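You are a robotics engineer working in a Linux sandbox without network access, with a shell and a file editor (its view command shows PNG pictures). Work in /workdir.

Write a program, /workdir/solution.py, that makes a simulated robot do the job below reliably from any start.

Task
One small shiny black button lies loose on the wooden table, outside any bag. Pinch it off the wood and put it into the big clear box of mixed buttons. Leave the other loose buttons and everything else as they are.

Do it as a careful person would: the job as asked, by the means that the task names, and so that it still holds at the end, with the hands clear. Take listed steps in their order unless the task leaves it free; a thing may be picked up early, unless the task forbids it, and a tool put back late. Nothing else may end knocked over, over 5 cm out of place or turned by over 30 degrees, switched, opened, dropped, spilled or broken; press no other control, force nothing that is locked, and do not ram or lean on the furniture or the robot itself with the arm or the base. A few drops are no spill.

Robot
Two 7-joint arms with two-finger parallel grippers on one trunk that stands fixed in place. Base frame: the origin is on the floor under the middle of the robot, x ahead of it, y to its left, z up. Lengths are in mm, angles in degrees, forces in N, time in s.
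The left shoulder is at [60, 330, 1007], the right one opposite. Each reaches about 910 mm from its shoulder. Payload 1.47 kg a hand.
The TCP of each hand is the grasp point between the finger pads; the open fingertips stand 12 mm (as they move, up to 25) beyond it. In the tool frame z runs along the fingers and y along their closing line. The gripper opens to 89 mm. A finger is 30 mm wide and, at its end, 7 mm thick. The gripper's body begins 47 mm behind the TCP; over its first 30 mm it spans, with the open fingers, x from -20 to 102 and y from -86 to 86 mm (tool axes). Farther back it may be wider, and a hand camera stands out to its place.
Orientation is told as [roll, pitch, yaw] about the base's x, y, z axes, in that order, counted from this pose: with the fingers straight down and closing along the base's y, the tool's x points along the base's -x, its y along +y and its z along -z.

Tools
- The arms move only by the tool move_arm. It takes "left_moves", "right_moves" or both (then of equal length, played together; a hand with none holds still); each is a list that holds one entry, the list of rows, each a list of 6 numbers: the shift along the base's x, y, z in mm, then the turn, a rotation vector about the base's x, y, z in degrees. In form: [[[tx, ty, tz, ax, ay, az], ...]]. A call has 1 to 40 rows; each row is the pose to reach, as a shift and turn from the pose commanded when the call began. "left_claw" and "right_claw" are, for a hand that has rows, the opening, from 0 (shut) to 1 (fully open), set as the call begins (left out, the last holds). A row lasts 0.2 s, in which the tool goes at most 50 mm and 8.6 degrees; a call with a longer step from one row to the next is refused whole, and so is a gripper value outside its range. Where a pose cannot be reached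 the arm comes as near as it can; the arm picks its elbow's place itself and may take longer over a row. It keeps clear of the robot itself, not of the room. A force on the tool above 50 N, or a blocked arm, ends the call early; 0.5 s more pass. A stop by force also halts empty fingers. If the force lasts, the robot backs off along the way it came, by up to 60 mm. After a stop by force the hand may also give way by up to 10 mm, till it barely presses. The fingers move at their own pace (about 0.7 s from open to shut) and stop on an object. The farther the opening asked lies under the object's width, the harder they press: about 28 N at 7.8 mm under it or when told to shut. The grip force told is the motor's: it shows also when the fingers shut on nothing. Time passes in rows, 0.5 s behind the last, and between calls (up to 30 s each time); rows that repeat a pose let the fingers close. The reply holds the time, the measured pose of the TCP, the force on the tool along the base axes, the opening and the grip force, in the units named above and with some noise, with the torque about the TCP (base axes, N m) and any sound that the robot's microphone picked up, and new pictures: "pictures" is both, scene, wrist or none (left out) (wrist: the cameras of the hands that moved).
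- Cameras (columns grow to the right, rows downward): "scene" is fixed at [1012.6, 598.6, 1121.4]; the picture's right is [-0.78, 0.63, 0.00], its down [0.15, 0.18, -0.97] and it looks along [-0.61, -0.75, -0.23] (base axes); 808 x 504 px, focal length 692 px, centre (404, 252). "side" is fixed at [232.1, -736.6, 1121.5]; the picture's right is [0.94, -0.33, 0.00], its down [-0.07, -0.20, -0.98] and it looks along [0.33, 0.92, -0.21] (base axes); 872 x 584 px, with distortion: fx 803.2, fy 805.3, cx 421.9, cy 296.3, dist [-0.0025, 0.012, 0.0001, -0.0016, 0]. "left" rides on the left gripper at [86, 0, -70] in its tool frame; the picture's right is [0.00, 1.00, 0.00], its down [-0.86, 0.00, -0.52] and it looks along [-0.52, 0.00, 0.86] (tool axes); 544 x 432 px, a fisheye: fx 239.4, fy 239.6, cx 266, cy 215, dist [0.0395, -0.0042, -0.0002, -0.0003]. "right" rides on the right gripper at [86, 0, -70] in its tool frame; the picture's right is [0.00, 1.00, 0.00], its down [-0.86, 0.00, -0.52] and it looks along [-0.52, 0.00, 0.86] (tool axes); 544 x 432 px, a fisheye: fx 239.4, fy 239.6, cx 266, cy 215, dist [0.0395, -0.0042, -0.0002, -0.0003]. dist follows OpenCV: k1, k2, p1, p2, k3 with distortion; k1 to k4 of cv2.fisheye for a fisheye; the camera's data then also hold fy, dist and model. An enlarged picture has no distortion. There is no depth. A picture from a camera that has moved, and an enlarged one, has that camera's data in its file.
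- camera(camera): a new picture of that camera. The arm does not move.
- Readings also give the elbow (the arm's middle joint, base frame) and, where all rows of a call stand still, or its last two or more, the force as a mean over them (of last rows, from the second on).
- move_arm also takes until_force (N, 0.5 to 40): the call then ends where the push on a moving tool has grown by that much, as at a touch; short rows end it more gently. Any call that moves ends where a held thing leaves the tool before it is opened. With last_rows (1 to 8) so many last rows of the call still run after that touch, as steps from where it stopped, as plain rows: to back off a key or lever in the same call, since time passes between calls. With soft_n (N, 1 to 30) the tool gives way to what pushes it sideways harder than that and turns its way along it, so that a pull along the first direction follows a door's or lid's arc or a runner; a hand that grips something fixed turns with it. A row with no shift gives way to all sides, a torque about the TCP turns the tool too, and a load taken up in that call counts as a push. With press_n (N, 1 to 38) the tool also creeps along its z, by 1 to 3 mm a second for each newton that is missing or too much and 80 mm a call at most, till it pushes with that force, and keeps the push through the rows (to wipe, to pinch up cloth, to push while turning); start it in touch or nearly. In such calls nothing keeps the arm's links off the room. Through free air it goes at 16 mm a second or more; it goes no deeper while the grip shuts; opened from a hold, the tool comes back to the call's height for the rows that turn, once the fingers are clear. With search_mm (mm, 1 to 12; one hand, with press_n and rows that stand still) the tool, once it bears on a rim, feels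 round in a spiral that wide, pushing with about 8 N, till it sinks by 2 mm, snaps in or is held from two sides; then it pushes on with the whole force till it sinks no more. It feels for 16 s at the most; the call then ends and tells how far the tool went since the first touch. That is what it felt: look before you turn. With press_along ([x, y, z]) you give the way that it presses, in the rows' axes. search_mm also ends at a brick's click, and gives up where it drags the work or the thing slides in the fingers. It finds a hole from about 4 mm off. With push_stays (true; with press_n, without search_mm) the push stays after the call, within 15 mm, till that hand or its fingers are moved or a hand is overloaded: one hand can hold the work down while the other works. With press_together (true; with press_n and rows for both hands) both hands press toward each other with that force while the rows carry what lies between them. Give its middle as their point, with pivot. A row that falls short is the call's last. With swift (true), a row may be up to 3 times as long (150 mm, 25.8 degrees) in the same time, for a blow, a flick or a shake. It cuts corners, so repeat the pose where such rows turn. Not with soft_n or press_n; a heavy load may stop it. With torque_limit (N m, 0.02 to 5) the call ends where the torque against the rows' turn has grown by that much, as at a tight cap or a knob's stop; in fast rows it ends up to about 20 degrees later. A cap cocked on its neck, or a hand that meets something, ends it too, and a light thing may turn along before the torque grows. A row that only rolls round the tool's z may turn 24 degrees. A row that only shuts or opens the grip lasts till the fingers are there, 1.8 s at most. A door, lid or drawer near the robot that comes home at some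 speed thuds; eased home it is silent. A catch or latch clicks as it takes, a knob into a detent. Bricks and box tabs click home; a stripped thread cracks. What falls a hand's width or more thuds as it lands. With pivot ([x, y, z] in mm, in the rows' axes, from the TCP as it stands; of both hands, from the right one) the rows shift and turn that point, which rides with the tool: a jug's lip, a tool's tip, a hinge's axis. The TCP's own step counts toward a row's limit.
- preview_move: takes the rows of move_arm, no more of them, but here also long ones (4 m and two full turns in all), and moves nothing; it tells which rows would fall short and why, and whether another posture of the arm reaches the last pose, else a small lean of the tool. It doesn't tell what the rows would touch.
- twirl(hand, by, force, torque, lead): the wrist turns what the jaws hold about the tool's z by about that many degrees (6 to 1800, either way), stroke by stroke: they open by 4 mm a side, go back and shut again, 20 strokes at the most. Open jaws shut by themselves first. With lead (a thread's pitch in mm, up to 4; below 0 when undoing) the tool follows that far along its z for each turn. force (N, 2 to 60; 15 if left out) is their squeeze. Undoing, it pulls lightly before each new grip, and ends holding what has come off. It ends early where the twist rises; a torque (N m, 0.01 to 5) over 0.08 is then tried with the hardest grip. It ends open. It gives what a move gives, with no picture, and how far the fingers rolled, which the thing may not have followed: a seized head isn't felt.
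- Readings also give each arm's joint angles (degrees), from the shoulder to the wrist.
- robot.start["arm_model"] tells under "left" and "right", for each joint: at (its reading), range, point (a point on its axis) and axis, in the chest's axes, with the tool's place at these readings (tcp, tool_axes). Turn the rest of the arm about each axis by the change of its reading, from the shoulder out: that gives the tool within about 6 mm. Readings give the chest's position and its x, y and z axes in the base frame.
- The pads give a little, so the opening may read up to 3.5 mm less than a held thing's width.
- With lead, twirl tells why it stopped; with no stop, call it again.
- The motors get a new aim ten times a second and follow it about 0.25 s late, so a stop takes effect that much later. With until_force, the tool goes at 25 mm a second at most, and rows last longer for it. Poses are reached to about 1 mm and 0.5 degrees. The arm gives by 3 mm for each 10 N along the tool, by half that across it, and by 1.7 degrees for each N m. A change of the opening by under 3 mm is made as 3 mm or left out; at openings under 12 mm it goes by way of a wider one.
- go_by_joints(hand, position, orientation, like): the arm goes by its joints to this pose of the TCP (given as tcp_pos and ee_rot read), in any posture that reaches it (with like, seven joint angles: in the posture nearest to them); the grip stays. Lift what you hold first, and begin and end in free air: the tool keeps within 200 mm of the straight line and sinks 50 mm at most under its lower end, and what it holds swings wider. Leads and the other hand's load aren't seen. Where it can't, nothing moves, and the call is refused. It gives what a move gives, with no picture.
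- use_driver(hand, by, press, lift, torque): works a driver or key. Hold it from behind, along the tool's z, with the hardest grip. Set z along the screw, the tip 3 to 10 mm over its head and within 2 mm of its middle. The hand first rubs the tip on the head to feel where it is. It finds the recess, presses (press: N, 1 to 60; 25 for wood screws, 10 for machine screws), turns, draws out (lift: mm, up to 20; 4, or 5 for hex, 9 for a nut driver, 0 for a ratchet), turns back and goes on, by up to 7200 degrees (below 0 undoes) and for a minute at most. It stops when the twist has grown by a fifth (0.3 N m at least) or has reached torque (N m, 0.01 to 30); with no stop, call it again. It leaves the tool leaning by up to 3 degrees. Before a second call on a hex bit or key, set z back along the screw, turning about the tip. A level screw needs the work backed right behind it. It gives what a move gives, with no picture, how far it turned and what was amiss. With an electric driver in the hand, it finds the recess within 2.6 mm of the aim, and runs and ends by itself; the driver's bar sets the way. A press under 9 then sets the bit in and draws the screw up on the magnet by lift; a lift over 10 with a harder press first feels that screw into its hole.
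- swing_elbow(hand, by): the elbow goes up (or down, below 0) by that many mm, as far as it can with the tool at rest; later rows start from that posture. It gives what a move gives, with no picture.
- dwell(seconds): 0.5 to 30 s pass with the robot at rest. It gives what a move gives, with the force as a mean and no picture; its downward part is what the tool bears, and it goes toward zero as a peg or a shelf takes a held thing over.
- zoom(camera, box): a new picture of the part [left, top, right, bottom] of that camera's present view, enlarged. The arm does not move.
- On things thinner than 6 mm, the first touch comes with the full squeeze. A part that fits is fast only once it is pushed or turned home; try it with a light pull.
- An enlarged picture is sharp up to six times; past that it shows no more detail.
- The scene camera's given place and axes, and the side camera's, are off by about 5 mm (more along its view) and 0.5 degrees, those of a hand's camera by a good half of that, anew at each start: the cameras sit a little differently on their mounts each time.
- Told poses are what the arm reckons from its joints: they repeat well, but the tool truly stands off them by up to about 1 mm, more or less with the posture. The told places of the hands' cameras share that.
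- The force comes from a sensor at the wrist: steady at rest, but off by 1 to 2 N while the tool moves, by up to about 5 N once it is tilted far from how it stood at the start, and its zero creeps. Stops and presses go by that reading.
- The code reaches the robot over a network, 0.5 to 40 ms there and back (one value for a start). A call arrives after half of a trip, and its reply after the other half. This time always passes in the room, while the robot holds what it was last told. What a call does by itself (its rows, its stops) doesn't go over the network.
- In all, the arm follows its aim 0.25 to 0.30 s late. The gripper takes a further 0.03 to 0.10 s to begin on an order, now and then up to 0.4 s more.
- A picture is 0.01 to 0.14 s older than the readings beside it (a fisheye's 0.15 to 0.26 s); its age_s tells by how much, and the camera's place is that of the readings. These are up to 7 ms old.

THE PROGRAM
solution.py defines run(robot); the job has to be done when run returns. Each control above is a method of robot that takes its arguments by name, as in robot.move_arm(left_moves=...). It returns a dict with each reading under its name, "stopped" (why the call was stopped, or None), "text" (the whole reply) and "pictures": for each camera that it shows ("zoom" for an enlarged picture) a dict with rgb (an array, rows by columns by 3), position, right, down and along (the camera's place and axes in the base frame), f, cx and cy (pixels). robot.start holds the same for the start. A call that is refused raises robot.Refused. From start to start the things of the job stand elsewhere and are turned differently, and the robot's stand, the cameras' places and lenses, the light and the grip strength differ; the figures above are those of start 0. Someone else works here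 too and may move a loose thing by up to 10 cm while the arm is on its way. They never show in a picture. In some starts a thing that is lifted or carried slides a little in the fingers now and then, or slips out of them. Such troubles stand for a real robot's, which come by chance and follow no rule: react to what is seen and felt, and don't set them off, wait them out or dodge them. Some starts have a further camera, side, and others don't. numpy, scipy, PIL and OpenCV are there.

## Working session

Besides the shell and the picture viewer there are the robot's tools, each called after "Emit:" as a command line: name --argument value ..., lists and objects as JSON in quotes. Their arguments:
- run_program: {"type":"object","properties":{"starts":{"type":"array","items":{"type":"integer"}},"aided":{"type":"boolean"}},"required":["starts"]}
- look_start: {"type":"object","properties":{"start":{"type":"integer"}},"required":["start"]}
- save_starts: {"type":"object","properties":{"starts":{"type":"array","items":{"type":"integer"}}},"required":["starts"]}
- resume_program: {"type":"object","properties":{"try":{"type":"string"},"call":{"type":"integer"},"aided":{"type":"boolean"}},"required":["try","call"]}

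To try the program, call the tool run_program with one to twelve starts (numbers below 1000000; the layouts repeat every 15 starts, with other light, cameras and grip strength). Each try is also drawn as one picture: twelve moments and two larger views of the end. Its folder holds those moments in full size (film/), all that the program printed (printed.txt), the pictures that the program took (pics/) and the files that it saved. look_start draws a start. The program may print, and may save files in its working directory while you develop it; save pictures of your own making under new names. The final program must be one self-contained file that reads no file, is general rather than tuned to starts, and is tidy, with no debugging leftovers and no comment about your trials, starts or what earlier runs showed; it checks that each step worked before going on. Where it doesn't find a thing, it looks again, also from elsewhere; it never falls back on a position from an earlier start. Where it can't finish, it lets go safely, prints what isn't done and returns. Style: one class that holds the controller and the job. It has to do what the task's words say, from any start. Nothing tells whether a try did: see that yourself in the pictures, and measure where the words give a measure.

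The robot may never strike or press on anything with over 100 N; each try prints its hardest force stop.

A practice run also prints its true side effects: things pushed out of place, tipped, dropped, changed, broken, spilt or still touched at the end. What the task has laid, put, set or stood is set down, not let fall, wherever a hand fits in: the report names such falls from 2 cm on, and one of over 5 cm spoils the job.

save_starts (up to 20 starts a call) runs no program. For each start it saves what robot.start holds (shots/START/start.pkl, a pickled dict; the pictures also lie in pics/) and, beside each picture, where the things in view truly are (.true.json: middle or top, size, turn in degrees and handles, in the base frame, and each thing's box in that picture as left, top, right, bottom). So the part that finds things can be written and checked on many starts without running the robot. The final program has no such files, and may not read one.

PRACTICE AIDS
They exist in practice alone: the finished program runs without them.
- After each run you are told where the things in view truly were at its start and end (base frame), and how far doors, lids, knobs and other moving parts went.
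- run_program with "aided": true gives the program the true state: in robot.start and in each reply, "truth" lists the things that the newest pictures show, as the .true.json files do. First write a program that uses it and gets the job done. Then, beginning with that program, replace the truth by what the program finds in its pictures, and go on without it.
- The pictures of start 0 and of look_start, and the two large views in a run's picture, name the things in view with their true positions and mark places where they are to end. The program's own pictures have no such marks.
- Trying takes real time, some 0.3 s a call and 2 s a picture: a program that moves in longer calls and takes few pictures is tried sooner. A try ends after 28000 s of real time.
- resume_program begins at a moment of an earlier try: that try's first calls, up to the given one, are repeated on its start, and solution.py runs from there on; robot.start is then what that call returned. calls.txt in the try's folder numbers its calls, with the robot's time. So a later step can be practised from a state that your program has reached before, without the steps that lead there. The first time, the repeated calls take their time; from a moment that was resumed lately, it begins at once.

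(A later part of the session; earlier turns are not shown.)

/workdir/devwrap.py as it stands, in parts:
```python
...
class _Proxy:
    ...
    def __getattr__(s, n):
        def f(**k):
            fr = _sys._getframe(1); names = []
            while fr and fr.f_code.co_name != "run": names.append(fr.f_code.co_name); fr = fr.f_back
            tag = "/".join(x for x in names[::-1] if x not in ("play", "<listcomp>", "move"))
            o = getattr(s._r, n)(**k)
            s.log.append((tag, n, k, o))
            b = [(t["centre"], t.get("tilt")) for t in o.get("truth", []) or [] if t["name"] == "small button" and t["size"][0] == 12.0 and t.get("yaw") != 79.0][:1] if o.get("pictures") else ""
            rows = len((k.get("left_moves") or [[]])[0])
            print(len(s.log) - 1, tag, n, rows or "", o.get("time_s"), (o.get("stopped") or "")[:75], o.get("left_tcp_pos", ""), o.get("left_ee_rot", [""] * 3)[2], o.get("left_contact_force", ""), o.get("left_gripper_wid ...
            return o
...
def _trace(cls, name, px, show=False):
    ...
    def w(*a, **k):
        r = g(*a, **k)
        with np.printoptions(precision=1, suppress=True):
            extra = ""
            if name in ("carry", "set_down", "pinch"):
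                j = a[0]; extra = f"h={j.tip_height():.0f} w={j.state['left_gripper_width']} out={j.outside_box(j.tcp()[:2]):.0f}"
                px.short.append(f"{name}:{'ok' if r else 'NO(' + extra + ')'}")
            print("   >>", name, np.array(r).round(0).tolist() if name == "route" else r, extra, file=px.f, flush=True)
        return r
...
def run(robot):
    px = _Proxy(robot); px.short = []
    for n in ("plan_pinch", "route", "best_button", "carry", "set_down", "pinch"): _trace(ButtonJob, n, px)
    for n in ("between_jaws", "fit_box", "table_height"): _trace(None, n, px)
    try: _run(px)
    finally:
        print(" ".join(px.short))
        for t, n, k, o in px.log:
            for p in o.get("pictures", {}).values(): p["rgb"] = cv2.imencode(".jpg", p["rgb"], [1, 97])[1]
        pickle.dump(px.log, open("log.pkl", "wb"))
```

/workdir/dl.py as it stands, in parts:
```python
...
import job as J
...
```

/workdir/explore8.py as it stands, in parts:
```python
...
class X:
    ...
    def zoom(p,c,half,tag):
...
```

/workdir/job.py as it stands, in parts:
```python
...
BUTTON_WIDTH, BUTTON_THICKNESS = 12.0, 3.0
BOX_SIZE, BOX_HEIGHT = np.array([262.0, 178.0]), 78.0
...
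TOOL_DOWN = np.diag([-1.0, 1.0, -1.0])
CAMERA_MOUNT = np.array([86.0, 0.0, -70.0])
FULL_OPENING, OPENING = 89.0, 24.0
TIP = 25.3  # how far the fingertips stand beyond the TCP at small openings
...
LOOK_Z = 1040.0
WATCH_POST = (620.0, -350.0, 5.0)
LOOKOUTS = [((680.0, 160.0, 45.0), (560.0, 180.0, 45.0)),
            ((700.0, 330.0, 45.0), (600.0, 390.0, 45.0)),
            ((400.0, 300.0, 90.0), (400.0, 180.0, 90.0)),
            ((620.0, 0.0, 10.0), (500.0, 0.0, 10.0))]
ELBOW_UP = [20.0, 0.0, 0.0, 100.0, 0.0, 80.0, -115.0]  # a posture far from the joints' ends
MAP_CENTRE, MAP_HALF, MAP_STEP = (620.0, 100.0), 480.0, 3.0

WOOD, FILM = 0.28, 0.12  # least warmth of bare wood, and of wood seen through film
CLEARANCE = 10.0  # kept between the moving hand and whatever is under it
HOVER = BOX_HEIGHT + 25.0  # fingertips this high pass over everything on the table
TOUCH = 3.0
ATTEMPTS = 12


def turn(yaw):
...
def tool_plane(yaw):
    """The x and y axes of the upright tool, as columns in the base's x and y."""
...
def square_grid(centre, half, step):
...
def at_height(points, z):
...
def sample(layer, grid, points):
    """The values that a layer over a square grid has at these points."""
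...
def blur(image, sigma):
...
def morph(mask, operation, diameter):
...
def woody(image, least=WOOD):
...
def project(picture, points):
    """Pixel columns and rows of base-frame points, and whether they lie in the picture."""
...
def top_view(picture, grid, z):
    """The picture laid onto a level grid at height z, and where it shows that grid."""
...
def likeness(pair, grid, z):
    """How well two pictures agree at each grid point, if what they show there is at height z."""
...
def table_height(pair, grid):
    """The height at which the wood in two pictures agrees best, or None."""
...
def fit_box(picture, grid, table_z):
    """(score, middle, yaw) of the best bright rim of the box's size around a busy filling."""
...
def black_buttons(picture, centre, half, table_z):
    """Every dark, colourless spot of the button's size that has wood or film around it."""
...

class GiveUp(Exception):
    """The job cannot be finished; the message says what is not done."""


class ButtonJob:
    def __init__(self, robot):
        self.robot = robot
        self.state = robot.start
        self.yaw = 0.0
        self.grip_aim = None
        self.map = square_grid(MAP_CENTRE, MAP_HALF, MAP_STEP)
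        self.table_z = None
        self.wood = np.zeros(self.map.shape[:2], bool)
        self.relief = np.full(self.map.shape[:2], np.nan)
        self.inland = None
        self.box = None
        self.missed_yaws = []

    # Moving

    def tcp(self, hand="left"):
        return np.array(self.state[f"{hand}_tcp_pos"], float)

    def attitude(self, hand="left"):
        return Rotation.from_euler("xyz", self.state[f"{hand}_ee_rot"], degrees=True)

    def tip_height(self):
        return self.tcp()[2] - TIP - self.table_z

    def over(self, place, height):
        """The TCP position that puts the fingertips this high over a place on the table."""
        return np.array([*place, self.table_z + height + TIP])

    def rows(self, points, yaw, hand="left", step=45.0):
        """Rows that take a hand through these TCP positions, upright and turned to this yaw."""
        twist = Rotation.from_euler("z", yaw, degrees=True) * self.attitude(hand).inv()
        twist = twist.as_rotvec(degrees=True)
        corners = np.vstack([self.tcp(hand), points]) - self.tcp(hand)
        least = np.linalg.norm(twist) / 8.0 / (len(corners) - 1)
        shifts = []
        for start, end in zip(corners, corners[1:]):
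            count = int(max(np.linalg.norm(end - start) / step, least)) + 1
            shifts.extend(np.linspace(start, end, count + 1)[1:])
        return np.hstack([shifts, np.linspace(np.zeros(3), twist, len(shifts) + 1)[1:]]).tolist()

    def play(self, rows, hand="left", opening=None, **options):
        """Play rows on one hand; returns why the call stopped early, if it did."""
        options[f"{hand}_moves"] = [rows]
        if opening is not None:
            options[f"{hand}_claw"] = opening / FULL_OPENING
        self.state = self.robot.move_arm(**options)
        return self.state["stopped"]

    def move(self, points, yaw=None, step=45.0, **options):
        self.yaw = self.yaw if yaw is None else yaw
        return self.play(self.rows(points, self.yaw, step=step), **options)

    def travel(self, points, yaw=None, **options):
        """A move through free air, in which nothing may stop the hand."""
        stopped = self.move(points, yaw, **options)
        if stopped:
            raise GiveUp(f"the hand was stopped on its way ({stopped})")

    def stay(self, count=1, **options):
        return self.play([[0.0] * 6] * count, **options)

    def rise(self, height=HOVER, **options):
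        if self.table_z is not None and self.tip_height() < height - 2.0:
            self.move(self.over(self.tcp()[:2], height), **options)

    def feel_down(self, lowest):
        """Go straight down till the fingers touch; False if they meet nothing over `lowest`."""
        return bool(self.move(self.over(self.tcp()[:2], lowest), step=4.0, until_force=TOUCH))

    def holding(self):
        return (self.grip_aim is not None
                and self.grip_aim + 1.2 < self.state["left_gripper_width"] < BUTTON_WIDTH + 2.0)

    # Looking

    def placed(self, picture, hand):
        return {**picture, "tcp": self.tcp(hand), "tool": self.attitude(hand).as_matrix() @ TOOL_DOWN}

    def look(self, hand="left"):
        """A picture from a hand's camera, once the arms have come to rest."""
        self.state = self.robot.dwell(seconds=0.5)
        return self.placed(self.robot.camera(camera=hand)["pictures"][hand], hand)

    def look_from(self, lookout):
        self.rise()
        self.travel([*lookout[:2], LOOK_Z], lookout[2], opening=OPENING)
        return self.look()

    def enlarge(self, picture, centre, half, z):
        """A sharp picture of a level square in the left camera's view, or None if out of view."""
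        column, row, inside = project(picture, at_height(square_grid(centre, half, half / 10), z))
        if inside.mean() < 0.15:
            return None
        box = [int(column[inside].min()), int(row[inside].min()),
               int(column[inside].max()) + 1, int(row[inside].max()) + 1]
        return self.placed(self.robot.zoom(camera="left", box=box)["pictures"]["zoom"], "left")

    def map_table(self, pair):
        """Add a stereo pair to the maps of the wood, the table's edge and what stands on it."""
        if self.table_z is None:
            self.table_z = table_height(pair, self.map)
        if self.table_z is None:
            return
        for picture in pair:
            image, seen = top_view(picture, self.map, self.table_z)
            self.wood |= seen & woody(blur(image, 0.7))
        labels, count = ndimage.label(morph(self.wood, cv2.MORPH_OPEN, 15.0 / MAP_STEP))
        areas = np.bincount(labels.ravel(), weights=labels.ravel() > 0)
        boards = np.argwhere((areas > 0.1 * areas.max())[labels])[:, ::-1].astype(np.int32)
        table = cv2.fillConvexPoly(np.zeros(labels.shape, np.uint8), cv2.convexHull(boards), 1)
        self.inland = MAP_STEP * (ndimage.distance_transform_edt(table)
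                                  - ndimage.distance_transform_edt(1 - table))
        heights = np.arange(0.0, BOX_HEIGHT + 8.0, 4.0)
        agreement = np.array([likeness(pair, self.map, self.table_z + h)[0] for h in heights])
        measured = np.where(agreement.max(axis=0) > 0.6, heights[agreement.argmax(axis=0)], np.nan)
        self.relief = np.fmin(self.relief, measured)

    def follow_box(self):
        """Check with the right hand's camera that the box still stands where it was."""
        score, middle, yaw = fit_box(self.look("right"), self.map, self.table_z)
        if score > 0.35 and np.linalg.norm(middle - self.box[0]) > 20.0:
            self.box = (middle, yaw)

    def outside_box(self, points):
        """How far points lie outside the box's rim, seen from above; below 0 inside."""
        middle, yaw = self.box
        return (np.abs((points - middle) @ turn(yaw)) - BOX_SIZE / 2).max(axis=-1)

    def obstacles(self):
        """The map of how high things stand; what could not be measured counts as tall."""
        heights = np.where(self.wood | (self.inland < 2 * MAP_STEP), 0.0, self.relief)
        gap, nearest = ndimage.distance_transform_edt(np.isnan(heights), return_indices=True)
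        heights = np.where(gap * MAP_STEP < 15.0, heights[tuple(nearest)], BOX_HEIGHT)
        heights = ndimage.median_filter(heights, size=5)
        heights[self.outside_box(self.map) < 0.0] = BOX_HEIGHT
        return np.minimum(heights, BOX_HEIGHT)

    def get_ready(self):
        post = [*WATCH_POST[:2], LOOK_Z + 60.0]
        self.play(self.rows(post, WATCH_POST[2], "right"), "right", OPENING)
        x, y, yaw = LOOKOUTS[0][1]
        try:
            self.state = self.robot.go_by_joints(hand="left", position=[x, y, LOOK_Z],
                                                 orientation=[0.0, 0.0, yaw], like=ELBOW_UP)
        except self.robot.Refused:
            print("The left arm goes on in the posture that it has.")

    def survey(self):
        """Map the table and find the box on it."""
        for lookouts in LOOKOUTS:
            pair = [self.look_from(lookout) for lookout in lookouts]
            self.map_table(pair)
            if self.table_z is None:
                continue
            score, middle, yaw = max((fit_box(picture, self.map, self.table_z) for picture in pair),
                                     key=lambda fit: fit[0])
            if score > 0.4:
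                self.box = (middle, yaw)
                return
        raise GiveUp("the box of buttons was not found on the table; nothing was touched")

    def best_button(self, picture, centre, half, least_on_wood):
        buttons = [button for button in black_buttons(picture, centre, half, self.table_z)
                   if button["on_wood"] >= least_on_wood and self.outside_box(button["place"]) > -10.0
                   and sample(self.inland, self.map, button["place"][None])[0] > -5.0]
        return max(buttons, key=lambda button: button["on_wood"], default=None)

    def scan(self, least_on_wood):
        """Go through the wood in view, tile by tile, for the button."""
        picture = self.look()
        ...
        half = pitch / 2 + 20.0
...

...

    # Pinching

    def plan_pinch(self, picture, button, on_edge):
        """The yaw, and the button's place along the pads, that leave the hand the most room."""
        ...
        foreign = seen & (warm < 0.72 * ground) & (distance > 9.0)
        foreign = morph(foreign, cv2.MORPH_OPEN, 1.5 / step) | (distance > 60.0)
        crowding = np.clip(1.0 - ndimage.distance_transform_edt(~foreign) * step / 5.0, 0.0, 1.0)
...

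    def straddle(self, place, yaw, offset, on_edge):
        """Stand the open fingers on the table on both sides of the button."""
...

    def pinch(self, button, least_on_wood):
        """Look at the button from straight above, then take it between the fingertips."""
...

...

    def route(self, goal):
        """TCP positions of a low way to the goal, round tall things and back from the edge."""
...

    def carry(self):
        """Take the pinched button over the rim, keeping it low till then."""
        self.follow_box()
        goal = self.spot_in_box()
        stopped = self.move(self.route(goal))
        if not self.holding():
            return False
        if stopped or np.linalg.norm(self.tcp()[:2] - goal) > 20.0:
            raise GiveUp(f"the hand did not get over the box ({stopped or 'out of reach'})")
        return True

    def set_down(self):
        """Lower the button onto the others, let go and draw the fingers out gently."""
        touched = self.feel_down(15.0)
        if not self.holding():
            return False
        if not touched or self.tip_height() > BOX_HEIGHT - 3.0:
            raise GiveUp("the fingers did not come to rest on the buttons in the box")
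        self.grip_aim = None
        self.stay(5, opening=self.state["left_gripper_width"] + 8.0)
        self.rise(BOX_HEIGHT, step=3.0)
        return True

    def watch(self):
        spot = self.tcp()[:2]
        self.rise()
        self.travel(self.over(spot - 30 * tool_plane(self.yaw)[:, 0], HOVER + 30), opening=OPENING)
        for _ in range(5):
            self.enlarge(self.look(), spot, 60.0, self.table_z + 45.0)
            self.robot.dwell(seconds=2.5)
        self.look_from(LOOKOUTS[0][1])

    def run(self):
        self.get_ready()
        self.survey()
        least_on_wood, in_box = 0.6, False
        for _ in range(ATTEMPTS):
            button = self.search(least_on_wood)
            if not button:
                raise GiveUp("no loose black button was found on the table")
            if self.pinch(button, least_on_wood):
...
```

View /workdir/start0/pics/000_scene.png

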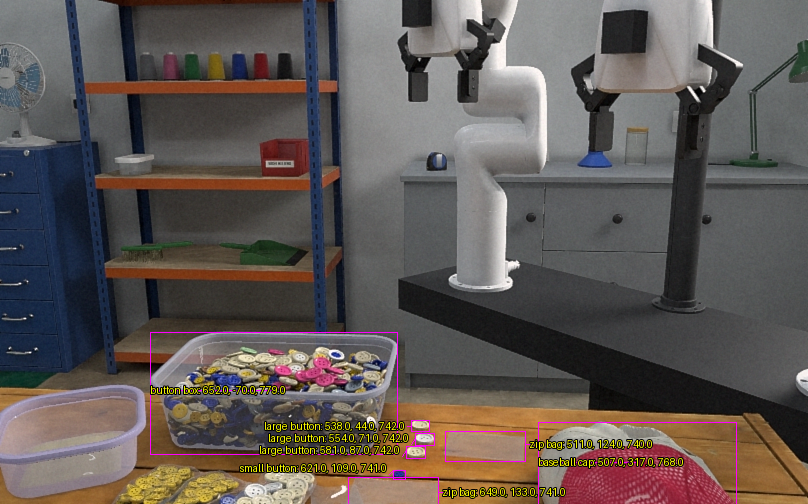

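```bash
cd /workdir && python mont.py v/m.png 3 520 runs/011_start22/pics/033_right.png runs/011_start22/pics/044_left.png runs/011_start22/pics/045_zoom.png runs/011_start22/pics/009_left.png runs/011_start22/pics/027_left.png runs/011_start22/pics/064_zoom.png; python t9.py 'runs/011_*'; cat runs/011_start22/pics/000_left.json | head -50
```

```text
011_start10 741.0 box [(0.68, -3, 3), (0.72, -9, 1), (0.79, -5, -3)] heap [[52, 60], [56, 60], [60, 60], [60, 64]]
      [[-80, -6, 784], [-80, -6, 784], [-80, -6, 784], [-80, -6, 784], [-80, -6, 784], [-80, -6, 784]]
011_start19 747.0 box [(0.44, -3, 16), (0.55, -6, -3), (0.71, 3, -3)] heap [[52, 56], [52, 56], [60, 64], [60, 64]]
      [[-68, 16, 773], [-68, 16, 773], [-65, 21, 772], [-65, 21, 772], [-65, 22, 772], [-65, 21, 772]]
011_start22 744.0 box [(0.48, -1, 1), (0.55, -1, 1), (0.7, 5, -9)] heap [[56, 64], [56, 64], [64, 64], [64, 68]]
      [[-72, -10, 778], [-72, -10, 777], [-72, -10, 778], [-73, -11, 777], [-73, -11, 778], [-73, -11, 778]]
011_start25 741.0 box [(0.8, 1, -1), (0.74, 1, -1), (0.75, -7, -1)] heap [[56, 60], [56, 60], [60, 64], [64, 68]]
      [[-65, 0, 791], [-66, -1, 791], [-66, -1, 791], [-66, 0, 791], [-66, 0, 791], [-67, -1, 791]]
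011_start28 735.0 box [(0.32, -65, 70), (0.43, -6, 5), (0.69, -4, -10)] heap [[52, 60], [48, 52], [60, 64], [60, 64]]
      [[-82, 3, 784], [-82, 3, 784], [-82, 3, 784], [-82, 3, 784], [-82, 3, 784], [-87, 4, 785]]
011_start9 747.0 box [(0.48, -8, 4), (0.56, -10, 2), (0.8, -1, 1)] heap [[52, 60], [52, 60], [60, 60], [60, 60]]
      [[-76, -22, 782], [-76, -22, 781], [-76, -22, 781], [-76, -22, 781], [-76, -22, 781], [-76, -22, 781]]
{"position": [332.0, 197.3, 1102.6], "right": [-0.0076, 1.0, -0.0009], "down": [0.8568, 0.0069, 0.5156], "along": [0.5156, 0.0031, -0.8569], "f": 239.4, "cx": 266.0, "cy": 215.0, "fy": 239.6, "dist": [0.0395, -0.0042, -0.0002, -0.0003], "model": "fisheye", "age_s": 0.193}
```

View /workdir/v/m.png

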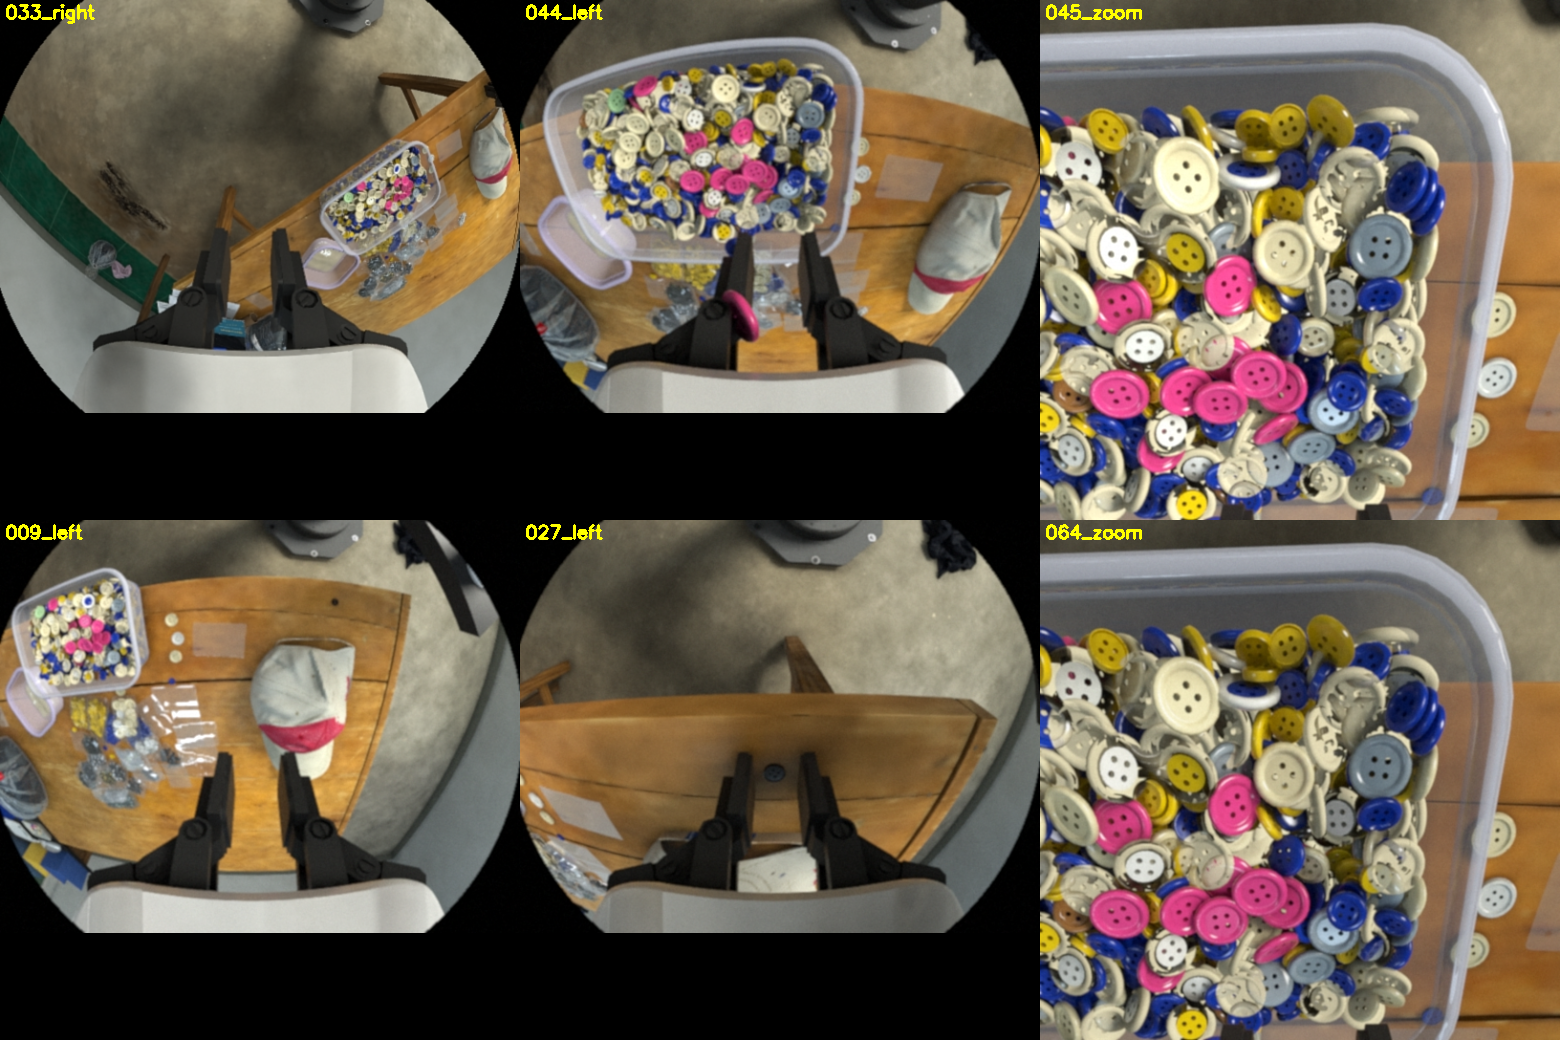

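```bash
cd /workdir && cp job.py job_v1.py && python - <<'E'
s=open('job.py').read()
head=s[:s.index('class GiveUp')]
head=head.replace('''TOUCH = 3.0
ATTEMPTS = 12
''','''TOUCH, LIGHT_TOUCH = 3.0, 1.5
ATTEMPTS = 12
''').replace('''WOOD, FILM = 0.28, 0.12  # least warmth of bare wood, and of wood seen through film
''','''WOOD, FILM = 0.28, 0.12  # least warmth of bare wood, and of wood seen through film
BOX_MATCH = 0.45  # least score of a fit that counts as the box
STRAY = 150.0  # how far the button may have gone from where it was last known to be
''')
body='''class ButtonJob:
    def __init__(self, robot):
        self.robot = robot
        self.state = robot.start
        self.yaw = 0.0
        self.map = square_grid(MAP_CENTRE, MAP_HALF, MAP_STEP)
        self.wood = np.zeros(self.map.shape[:2], bool)
        self.relief = np.full(self.map.shape[:2], np.nan)  # heights over the table
        self.inland = None  # distances from the table's edge, below 0 off the table
        self.table_z = None
        self.box = None  # its middle and yaw
        self.heap_height = None
        self.last_place = None  # where the button was last seen or held
        self.missed_yaws = []

    # Moving

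    def tcp(self, hand="left"):
        return np.array(self.state[f"{hand}_tcp_pos"], float)

    def attitude(self, hand="left"):
        return Rotation.from_euler("xyz", self.state[f"{hand}_ee_rot"], degrees=True)

    def opening(self):
        return self.state["left_gripper_width"]

    def holding(self):
        return self.state["left_gripper_force"] > 5.0 and 1.2 < self.opening() < BUTTON_WIDTH + 2.0

    def tip_height(self):
        return self.tcp()[2] - TIP - self.table_z

    def over(self, place, height):
        """The TCP position that puts the fingertips this high over a place on the table."""
        return np.array([*place, self.table_z + height + TIP])

    def rows(self, points, yaw, hand="left", step=45.0):
        """Rows that take a hand through these TCP positions, upright and turned to this yaw."""
        twist = Rotation.from_euler("z", yaw, degrees=True) * self.attitude(hand).inv()
        twist = twist.as_rotvec(degrees=True)
        corners = np.vstack([self.tcp(hand), points]) - self.tcp(hand)
        least = np.linalg.norm(twist) / 8.0 / (len(corners) - 1)
        shifts = []
        for start, end in zip(corners, corners[1:]):
            count = int(max(np.linalg.norm(end - start) / step, least)) + 1
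            shifts.extend(np.linspace(start, end, count + 1)[1:])
        return np.hstack([shifts, np.linspace(np.zeros(3), twist, len(shifts) + 1)[1:]]).tolist()

    def play(self, rows, hand="left", opening=None, **options):
        """Play rows on one hand; returns why the call stopped early, if it did."""
        options[f"{hand}_moves"] = [rows]
        if opening is not None:
            options[f"{hand}_claw"] = opening / FULL_OPENING
        self.state = self.robot.move_arm(**options)
        return self.state["stopped"]

    def move(self, points, yaw=None, step=45.0, **options):
        self.yaw = self.yaw if yaw is None else yaw
        return self.play(self.rows(points, self.yaw, step=step), **options)

    def travel(self, points, yaw=None, **options):
        """A move through free air, in which nothing may stop the hand."""
        stopped = self.move(points, yaw, **options)
        if stopped:
            raise RuntimeError(f"the hand was stopped on its way ({stopped})")

    def stay(self, count=1, **options):
        return self.play([[0.0] * 6] * count, **options)

    def rise(self, height=HOVER, **options):
        if self.table_z is not None and self.tip_height() < height - 2.0:
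            self.move(self.over(self.tcp()[:2], height), **options)

    def feel_down(self, lowest, force=TOUCH):
        """Go straight down till the fingers touch; False if they meet nothing over `lowest`."""
        return bool(self.move(self.over(self.tcp()[:2], lowest), step=4.0, until_force=force))

    def let_go(self):
        self.stay(3, opening=OPENING)

    def get_ready(self):
        post = [*WATCH_POST[:2], LOOK_Z + 60.0]
        self.play(self.rows(post, WATCH_POST[2], "right"), "right", OPENING)
        x, y, yaw = LOOKOUTS[0][1]
        try:
            self.state = self.robot.go_by_joints(hand="left", position=[x, y, LOOK_Z],
                                                 orientation=[0.0, 0.0, yaw], like=ELBOW_UP)
        except self.robot.Refused:
            print("The left arm goes on in the posture that it has.")

    # Looking

    def placed(self, picture, hand):
        """The picture, with the pose of the hand that took it."""
        tool = self.attitude(hand).as_matrix() @ TOOL_DOWN
        return {**picture, "tcp": self.tcp(hand), "tool": tool}

    def look(self, hand="left"):
        """A picture from a hand's camera, once the arms have come to rest."""
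        self.state = self.robot.dwell(seconds=0.5)
        return self.placed(self.robot.camera(camera=hand)["pictures"][hand], hand)

    def look_from(self, lookout):
        self.rise()
        self.travel([*lookout[:2], LOOK_Z], lookout[2], opening=OPENING)
        return self.look()

    def enlarge(self, picture, centre, half, z):
        """A sharp picture of a level square in the left camera's view, or None if out of view."""
        column, row, inside = project(picture, at_height(square_grid(centre, half, half / 10), z))
        if inside.mean() < 0.15:
            return None
        box = [int(column[inside].min()), int(row[inside].min()),
               int(column[inside].max()) + 1, int(row[inside].max()) + 1]
        return self.placed(self.robot.zoom(camera="left", box=box)["pictures"]["zoom"], "left")

    def map_wood(self, picture):
        """Add a picture to the maps of the bare wood and of the table's edge."""
        image, seen = top_view(picture, self.map, self.table_z)
        self.wood |= seen & woody(blur(image, 0.7))
        labels = ndimage.label(morph(self.wood, cv2.MORPH_OPEN, 15.0 / MAP_STEP))[0]
        areas = np.bincount(labels.ravel(), weights=labels.ravel() > 0)
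        boards = np.argwhere((areas > 0.1 * areas.max())[labels])[:, ::-1].astype(np.int32)
        table = cv2.fillConvexPoly(np.zeros(labels.shape, np.uint8), cv2.convexHull(boards), 1)
        self.inland = MAP_STEP * (ndimage.distance_transform_edt(table)
                                  - ndimage.distance_transform_edt(1 - table))

    def map_relief(self, pair):
        """Add a stereo pair to the map of how high things stand on the table."""
        heights = np.arange(0.0, BOX_HEIGHT + 8.0, 4.0)
        agreement = np.array([likeness(pair, self.map, self.table_z + h)[0] for h in heights])
        measured = np.where(agreement.max(axis=0) > 0.6, heights[agreement.argmax(axis=0)], np.nan)
        self.relief = np.fmin(self.relief, measured)

    def survey(self):
        """Map the table, find the box on it and measure how high the buttons lie in it."""
        for lookouts in LOOKOUTS:
            pair = [self.look_from(lookout) for lookout in lookouts]
            self.table_z = self.table_z or table_height(pair, self.map)
            if self.table_z is None:
                continue
            for picture in pair:
                self.map_wood(picture)
            self.map_relief(pair)
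            fits = [fit_box(view, self.map, self.table_z) for view in (*pair, self.look("right"))]
            score, *self.box = max(fits, key=lambda fit: fit[0])
            if score < BOX_MATCH:
                continue
            spot = self.spot_in_box(self.tcp()[:2])
            heap = self.relief[np.linalg.norm(self.map - spot, axis=-1) < 25.0]
            if np.isfinite(heap).mean() > 0.3:
                self.heap_height = np.nanmedian(heap)
                return
        raise RuntimeError("the box of buttons was not found on the table")

    def follow_box(self):
        """Check with the right hand's camera where the box stands; True if it has been moved."""
        score, middle, yaw = fit_box(self.look("right"), self.map, self.table_z)
        moved = score > BOX_MATCH and np.linalg.norm(middle - self.box[0]) > 20.0
        if moved:
            self.box = [middle, yaw]
        return moved

    def outside_box(self, points):
        """How far points lie outside the box's rim, seen from above; below 0 inside."""
        middle, yaw = self.box
        return (np.abs((points - middle) @ turn(yaw)) - BOX_SIZE / 2).max(axis=-1)

    def spot_in_box(self, near):
        """The nearest place that lies well inside the box's rim."""
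        middle, yaw = self.box
        room = BOX_SIZE / 2 - [60.0, 80.0]
        return middle + turn(yaw) @ np.clip((near - middle) @ turn(yaw), -room, room)

    def obstacles(self):
        """The map of how high things stand; what could not be measured counts as tall."""
        heights = np.where(self.wood | (self.inland < 2 * MAP_STEP), 0.0, self.relief)
        gap, nearest = ndimage.distance_transform_edt(np.isnan(heights), return_indices=True)
        heights = np.where(gap * MAP_STEP < 15.0, heights[tuple(nearest)], BOX_HEIGHT)
        heights = ndimage.median_filter(heights, size=5)
        heights[self.outside_box(self.map) < 0.0] = BOX_HEIGHT
        return np.minimum(heights, BOX_HEIGHT)

    def is_loose(self, button):
        """Film around a button means that it is in a bag, unless ours may have strayed there."""
        place = button["place"]
        strayed = self.last_place is not None and np.linalg.norm(place - self.last_place) < STRAY
        return ((button["on_wood"] >= 0.6 or strayed) and self.outside_box(place) > -10.0
                and sample(self.inland, self.map, place[None])[0] > -5.0)

    def best_button(self, picture, centre, half):
        buttons = filter(self.is_loose, black_buttons(picture, centre, half, self.table_z))
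        return max(buttons, key=lambda button: button["on_wood"], default=None)

    def scan(self, picture):
        """Go through the wood in the left camera's view, tile by tile, for the button."""
        pitch = 0.6 * (picture["position"][2] - self.table_z)
        ahead = picture["position"][:2] + 0.2 * pitch * turn(self.yaw)[:, 0]
        tiles = square_grid(ahead, pitch, pitch).reshape(-1, 2)
        half = pitch / 2 + 20.0
        for centre in sorted(tiles, key=lambda tile: np.linalg.norm(tile - ahead)):
            image, seen = top_view(picture, square_grid(centre, pitch / 2, 3.0), self.table_z)
            if (seen & woody(image)).mean() < 0.02:
                continue
            tile = self.enlarge(picture, centre, half, self.table_z)
            button = tile and self.best_button(tile, centre, half)
            if button:
                return button
        return None

    def search(self):
        """Look for the button on the table from where the hand is, then from every lookout."""
        button = self.scan(self.look())
        if button:
            return button
        for lookouts in LOOKOUTS:
            pair = []
            for lookout in lookouts:
                pair.append(self.look_from(lookout))
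                self.map_wood(pair[-1])
                if len(pair) == 2:
                    self.map_relief(pair)
                button = self.scan(pair[-1])
                if button:
                    return button
        return None

'''
old=s[s.index('    # Pinching'):s.index('    def pinch(self')]
old=old.replace('self.state["left_gripper_width"]','self.opening()').replace('''        foreign = morph(foreign, cv2.MORPH_OPEN, 1.5 / step) | (distance > 60.0)''','''        foreign = morph(foreign, cv2.MORPH_OPEN, 1.5 / step) | (distance > 60.0)''')
route=s[s.index('    def route(self'):s.index('    def carry(self')]
tail='''    def pinch(self, button):
        """Look at the button from straight above, then take it between the fingertips."""
        self.last_place = place = button["place"]
        self.rise()
        aside = place - CAMERA_MOUNT[0] * tool_plane(self.yaw)[:, 0]
        self.travel(self.over(aside, HOVER), opening=OPENING)
        picture = self.enlarge(self.look(), place, 70.0, self.table_z)
        button = picture and self.best_button(picture, place, 40.0)
        if not button:
            return False
        on_edge = button["width"] < BUTTON_WIDTH / 2
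        yaw, offset = self.plan_pinch(picture, button, on_edge)
        if self.straddle(button["place"], yaw, offset, on_edge):
            self.stay(press_n=TOUCH)
            self.stay(4, opening=0.0, press_n=TOUCH)
            if self.holding() and (on_edge or self.opening() > BUTTON_WIDTH - 4.0):
                return True
        self.missed_yaws.append(yaw)
        return False

    # Carrying

'''+route+'''    def carry(self):
        """Take the button over the rim, keeping it low till then; False if it slips out."""
        self.follow_box()
        for _ in range(3):
            self.move(self.route(self.spot_in_box(self.tcp()[:2])))
            if self.holding():
                self.follow_box()
            if not self.holding():
                return False
            if self.outside_box(self.tcp()[:2]) < -40.0:
                return True
        raise RuntimeError("the hand did not get over the box")

    def set_down(self):
        """Lower the button onto the others without digging in, and let go of it there."""
        for _ in range(3):
            self.feel_down(self.heap_height - 4.0, LIGHT_TOUCH)
            if not self.holding():
                return False
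            if self.tip_height() < self.heap_height + 5.0:
                self.stay(5, opening=self.opening() + 8.0)
                self.rise(BOX_HEIGHT, step=3.0)
                return True
        raise RuntimeError("the fingers did not get down to the buttons in the box")

    def table_is_clear(self):
        """Let the heap settle, draw back and see that the button has not come out of the box."""
        self.last_place = None
        self.state = self.robot.dwell(seconds=10.0)
        return not self.scan(self.look_from(LOOKOUTS[0][1]))

    # The job

    def put_button_in_box(self):
        fell_over_box = False
        for _ in range(ATTEMPTS):
            button = self.search()
            if not button and fell_over_box:
                print("The button slipped out over the box and is nowhere on the table.")
                return
            if not button:
                raise RuntimeError("no loose black button was found on the table")
            if self.pinch(button) and self.carry() and self.set_down() and self.table_is_clear():
                return
            self.last_place = self.tcp()[:2]
            fell_over_box = self.outside_box(self.last_place) < CLEARANCE
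            self.let_go()
            self.rise()
        raise RuntimeError("the button would not stay in the fingers")

    def back_out(self):
        """Lay a button that is still held back on the table, and lift the hand clear."""
        if self.holding():
            self.move(self.route(self.last_place))
            self.feel_down(-20.0)
        self.let_go()
        self.rise()

    def run(self):
        try:
            self.get_ready()
            self.survey()
            self.put_button_in_box()
            print("Done: the black button is in the box.")
        except (RuntimeError, self.robot.Refused) as reason:
            print(f"Not done: the black button is not in the box, since {reason}.")
            self.back_out()


def run(robot):
    ButtonJob(robot).run()
'''
open('job.py','w').write(head+body+old+tail)
E
sed -i 's/for n in ("plan_pinch", "route", "best_button", "carry", "set_down", "pinch")/for n in ("plan_pinch", "route", "best_button", "carry", "set_down", "pinch", "table_is_clear")/' devwrap.py
sed -i 's/if name in ("carry", "set_down", "pinch"):/if name in ("carry", "set_down", "pinch", "table_is_clear"):/; s/out={j.outside_box(j.tcp()\[:2\]):.0f}"/out={j.outside_box(j.tcp()[:2]):.0f} heap={j.heap_height}"/' devwrap.py
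sed -i 's/while fr and fr.f_code.co_name != "run"/while fr and fr.f_code.co_name not in ("run", "put_button_in_box")/' devwrap.py
python -c "import job" && cat job.py devwrap.py > solution.py; wc -l job.py; awk 'length>100' job.py
```

```text
651 job.py
```

Emit:
run_program --starts '[22,11,15,16,17,18]' --aided true

```text
start 22: the program ran to its end; ended at 72 s after 67 calls; force stops 0; side effects: none; picture: runs/012_start22/film.png
truly, at the start (base frame, mm): small button middle [407.0, 207.0, 741.0], turned -171.0 degrees; button box middle [722.0, -70.0, 779.0], turned -44.0 degrees; baseball cap middle [577.0, 317.0, 768.0]; zip bag middle [581.0, 124.0, 740.0]; large button middle [625.0, 71.0, 742.0], turned 12.0 degrees; large button middle [608.0, 44.0, 742.0], turned 52.0 degrees; large button middle [652.0, 87.0, 742.0], turned -28.0 degrees; small button middle [692.0, 109.0, 741.0], turned 79.0 degrees; zip bag middle [720.0, 133.0, 741.0]; zip bag middle [752.0, 209.0, 741.0]; zip bag middle [752.0, 191.0, 740.0]
truly, at the end (base frame, mm): small button middle [655.0, -33.0, 784.0], turned 130.0 degrees; button box middle [722.0, -70.0, 779.0], turned -44.0 degrees; baseball cap middle [577.0, 317.0, 768.0]; zip bag middle [581.0, 124.0, 740.0]; large button middle [625.0, 71.0, 742.0], turned 12.0 degrees; large button middle [652.0, 87.0, 742.0], turned -28.0 degrees; large button middle [608.0, 44.0, 742.0], turned 52.0 degrees; small button middle [692.0, 109.0, 741.0], turned 79.0 degrees; zip bag middle [720.0, 133.0, 741.0]; zip bag middle [752.0, 209.0, 741.0]; zip bag middle [752.0, 191.0, 740.0]; zip bag middle [776.0, 124.0, 743.0]; zip bag middle [783.0, 235.0, 742.0]; large button middle [778.0,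 40.0, 742.0], turned 110.0 degrees; bag of large cream buttons middle [822.0, 84.0, 753.0], turned -45.0 degrees; bag of a few white buttons middle [802.0, 285.0, 743.0], turned -45.0 degrees
Done: the black button is in the box.
pinch:ok carry:ok set_down:ok table_is_clear:ok

start 11: the program ran to its end; ended at 123 s after 182 calls; force stops 0; side effects: none; picture: runs/012_start11/film.png
truly, at the start (base frame, mm): small button middle [455.0, 189.0, 741.0], turned 50.0 degrees; button box middle [722.0, -70.0, 779.0], turned -44.0 degrees; baseball cap middle [577.0, 317.0, 768.0]; zip bag middle [581.0, 124.0, 740.0]; large button middle [625.0, 71.0, 742.0], turned 12.0 degrees; large button middle [608.0, 44.0, 742.0], turned 52.0 degrees; large button middle [652.0, 87.0, 742.0], turned -28.0 degrees; small button middle [692.0, 109.0, 741.0], turned 79.0 degrees
truly, at the end (base frame, mm): small button middle [689.0, -18.0, 751.0], turned 65.0 degrees; button box middle [722.0, -70.0, 779.0], turned -44.0 degrees; large button middle [608.0, 44.0, 742.0], turned 52.0 degrees; large button middle [625.0, 71.0, 742.0], turned 12.0 degrees; zip bag middle [581.0, 124.0, 740.0]; large button middle [652.0, 87.0, 742.0], turned -28.0 degrees; small button middle [692.0, 109.0, 741.0], turned 79.0 degrees; zip bag middle [720.0, 133.0, 741.0]; large button middle [778.0, 40.0, 742.0], turned 110.0 degrees; baseball cap middle [577.0, 317.0, 768.0]; zip bag middle [776.0, 124.0, 743.0]; bag of large cream buttons middle [822.0, 84.0, 753.0], turned -45.0 degrees; zip bag middle [752.0, 191.0, 740.0]; zip bag middle [752.0, 209.0, 741.0]
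Not done: the black button is not in the box, since no loose black button was found on the table.
pinch:NO(h=104 w=23.6 out=61 heap=56.0) pinch:ok carry:ok set_down:ok table_is_clear:NO(h=274 w=23.6 out=158 heap=56.0) pinch:NO(h=103 w=23.6 out=59 heap=56.0)

start 15: the program ran to its end; ended at 66 s after 50 calls; force stops 0; side effects: none; picture: runs/012_start15/film.png
truly, at the start (base frame, mm): small button middle [443.0, 164.0, 741.0], turned 13.0 degrees; button box middle [652.0, -70.0, 779.0], turned -44.0 degrees; baseball cap middle [507.0, 317.0, 768.0]; zip bag middle [511.0, 124.0, 740.0]; large button middle [554.0, 71.0, 742.0], turned 12.0 degrees; large button middle [581.0, 87.0, 742.0], turned -28.0 degrees; large button middle [538.0, 44.0, 742.0], turned 52.0 degrees; small button middle [621.0, 109.0, 741.0], turned 79.0 degrees; zip bag middle [649.0, 133.0, 741.0]; zip bag middle [681.0, 209.0, 741.0]; zip bag middle [681.0, 191.0, 740.0]; zip bag middle [713.0, 235.0, 742.0]
truly, at the end (base frame, mm): small button middle [615.0, -28.0, 779.0], turned 20.0 degrees; button box middle [652.0, -70.0, 779.0], turned -44.0 degrees; baseball cap middle [507.0, 317.0, 768.0]; zip bag middle [511.0, 124.0, 740.0]; large button middle [581.0, 87.0, 742.0], turned -28.0 degrees; small button middle [621.0, 109.0, 741.0], turned 79.0 degrees; zip bag middle [649.0, 133.0, 741.0]; large button middle [554.0, 71.0, 742.0], turned 12.0 degrees; zip bag middle [681.0, 209.0, 741.0]; zip bag middle [681.0, 191.0, 740.0]; large button middle [538.0, 44.0, 742.0], turned 52.0 degrees; zip bag middle [705.0, 124.0, 743.0]; zip bag middle [713.0, 235.0, 742.0]; bag of large cream buttons middle [751.0, 84.0, 753.0], turned -45.0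 degrees; bag of a few white buttons middle [732.0, 285.0, 743.0], turned -45.0 degrees; large button middle [708.0, 40.0, 742.0], turned 110.0 degrees
Done: the black button is in the box.
pinch:ok carry:ok set_down:ok table_is_clear:ok

start 16: the program ran to its end; ended at 98 s after 137 calls; force stops 0; side effects: none; picture: runs/012_start16/film.png
truly, at the start (base frame, mm): small button middle [395.0, 206.0, 741.0], turned 1.0 degrees; button box middle [652.0, -71.0, 779.0], turned -44.0 degrees; large button middle [538.0, 43.0, 742.0], turned 52.0 degrees; baseball cap middle [507.0, 316.0, 768.0]; zip bag middle [511.0, 124.0, 740.0]; large button middle [554.0, 71.0, 742.0], turned 12.0 degrees; large button middle [581.0, 87.0, 742.0], turned -28.0 degrees
truly, at the end (base frame, mm): small button middle [605.0, -18.0, 780.0], turned -83.0 degrees; button box middle [652.0, -71.0, 779.0], turned -44.0 degrees; large button middle [538.0, 43.0, 742.0], turned 52.0 degrees; large button middle [554.0, 71.0, 742.0], turned 12.0 degrees; large button middle [581.0, 87.0, 742.0], turned -28.0 degrees; zip bag middle [511.0, 124.0, 740.0]; small button middle [621.0, 108.0, 741.0], turned 79.0 degrees; zip bag middle [649.0, 133.0, 741.0]; large button middle [708.0, 39.0, 742.0], turned 110.0 degrees; zip bag middle [705.0, 124.0, 743.0]; bag of large cream buttons middle [751.0, 83.0, 753.0], turned -45.0 degrees; zip bag middle [681.0, 191.0, 740.0]; zip bag middle [681.0, 209.0, 741.0]; baseball cap middle [507.0, 316.0, 768.0]; bag of blue buttons middle [769.0, 117.0, 746.0], turned -45.0 degrees; bag of small yellow buttons middle [807.0, 38.0, 752.0], turned -45.0 degrees
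Not done: the black button is not in the box, since no loose black button was found on the table.
pinch:ok carry:ok set_down:ok table_is_clear:NO(h=273 w=24.1 out=105 heap=52.0)

start 17: the program ran to its end; ended at 59 s after 45 calls; force stops 0; side effects: none; picture: runs/012_start17/film.png
truly, at the start (base frame, mm): small button middle [536.0, 95.0, 741.0], turned 137.0 degrees; button box middle [722.0, -70.0, 779.0], turned -44.0 degrees; baseball cap middle [577.0, 317.0, 768.0]; zip bag middle [581.0, 124.0, 740.0]; large button middle [625.0, 71.0, 742.0], turned 12.0 degrees; large button middle [608.0, 44.0, 742.0], turned 52.0 degrees; large button middle [652.0, 87.0, 742.0], turned -28.0 degrees; small button middle [692.0, 109.0, 741.0], turned 79.0 degrees; zip bag middle [720.0, 133.0, 741.0]
truly, at the end (base frame, mm): small button middle [656.0, -26.0, 782.0], turned 105.0 degrees; button box middle [722.0, -70.0, 779.0], turned -44.0 degrees; baseball cap middle [577.0, 317.0, 768.0]; zip bag middle [581.0, 124.0, 740.0]; large button middle [625.0, 71.0, 742.0], turned 12.0 degrees; large button middle [652.0, 87.0, 742.0], turned -28.0 degrees; large button middle [608.0, 44.0, 742.0], turned 52.0 degrees; small button middle [692.0, 109.0, 741.0], turned 79.0 degrees; zip bag middle [720.0, 133.0, 741.0]; zip bag middle [752.0, 209.0, 741.0]; zip bag middle [752.0, 191.0, 740.0]; zip bag middle [776.0, 124.0, 743.0]; zip bag middle [783.0, 235.0, 742.0]; large button middle [778.0, 40.0, 742.0], turned 110.0 degrees; bag of large cream buttons middle [822.0, 84.0, 753.0], turned -45.0 degrees; bag of a few white buttons middle [802.0, 285.0, 743.0], turned -45.0 degrees
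Done: the black button is in the box.
pinch:ok carry:ok set_down:ok table_is_clear:ok

start 18: the program ran to its end; ended at 82 s after 100 calls; force stops 0; side effects: none; picture: runs/012_start18/film.png
truly, at the start (base frame, mm): small button middle [439.0, 176.0, 741.0], turned 110.0 degrees; button box middle [687.0, -35.0, 779.0], turned -44.0 degrees; baseball cap middle [542.0, 352.0, 768.0]; zip bag middle [546.0, 160.0, 740.0]; large button middle [590.0, 107.0, 742.0], turned 12.0 degrees; large button middle [573.0, 79.0, 742.0], turned 52.0 degrees; large button middle [616.0, 122.0, 742.0], turned -28.0 degrees; small button middle [656.0, 144.0, 741.0], turned 79.0 degrees; zip bag middle [685.0, 169.0, 741.0]; zip bag middle [716.0, 244.0, 741.0]; zip bag middle [716.0, 227.0, 740.0]; zip bag middle [741.0, 159.0, 743.0]; zip bag middle [748.0, 271.0, 742.0]
truly, at the end (base frame, mm): small button middle [623.0, 15.0, 784.0], turned 118.0 degrees; button box middle [687.0, -35.0, 779.0], turned -44.0 degrees; zip bag middle [546.0, 160.0, 740.0]; large button middle [590.0, 107.0, 742.0], turned 12.0 degrees; large button middle [616.0, 122.0, 742.0], turned -28.0 degrees; baseball cap middle [542.0, 352.0, 768.0]; large button middle [573.0, 79.0, 742.0], turned 52.0 degrees; small button middle [656.0, 144.0, 741.0], turned 79.0 degrees; zip bag middle [685.0, 169.0, 741.0]; zip bag middle [716.0, 227.0, 740.0]; zip bag middle [716.0, 244.0, 741.0]; zip bag middle [741.0, 159.0, 743.0]; zip bag middle [748.0, 271.0, 742.0]; large button middle [743.0, 75.0, 742.0], turned 110.0 degrees; bag of large cream buttons middle [787.0, 119.0, 753.0], turned -45.0 degrees; bag of blue buttons middle [804.0, 152.0, 746.0],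 turned -45.0 degrees
Done: the black button is in the box.
pinch:ok carry:ok set_down:ok table_is_clear:ok
```

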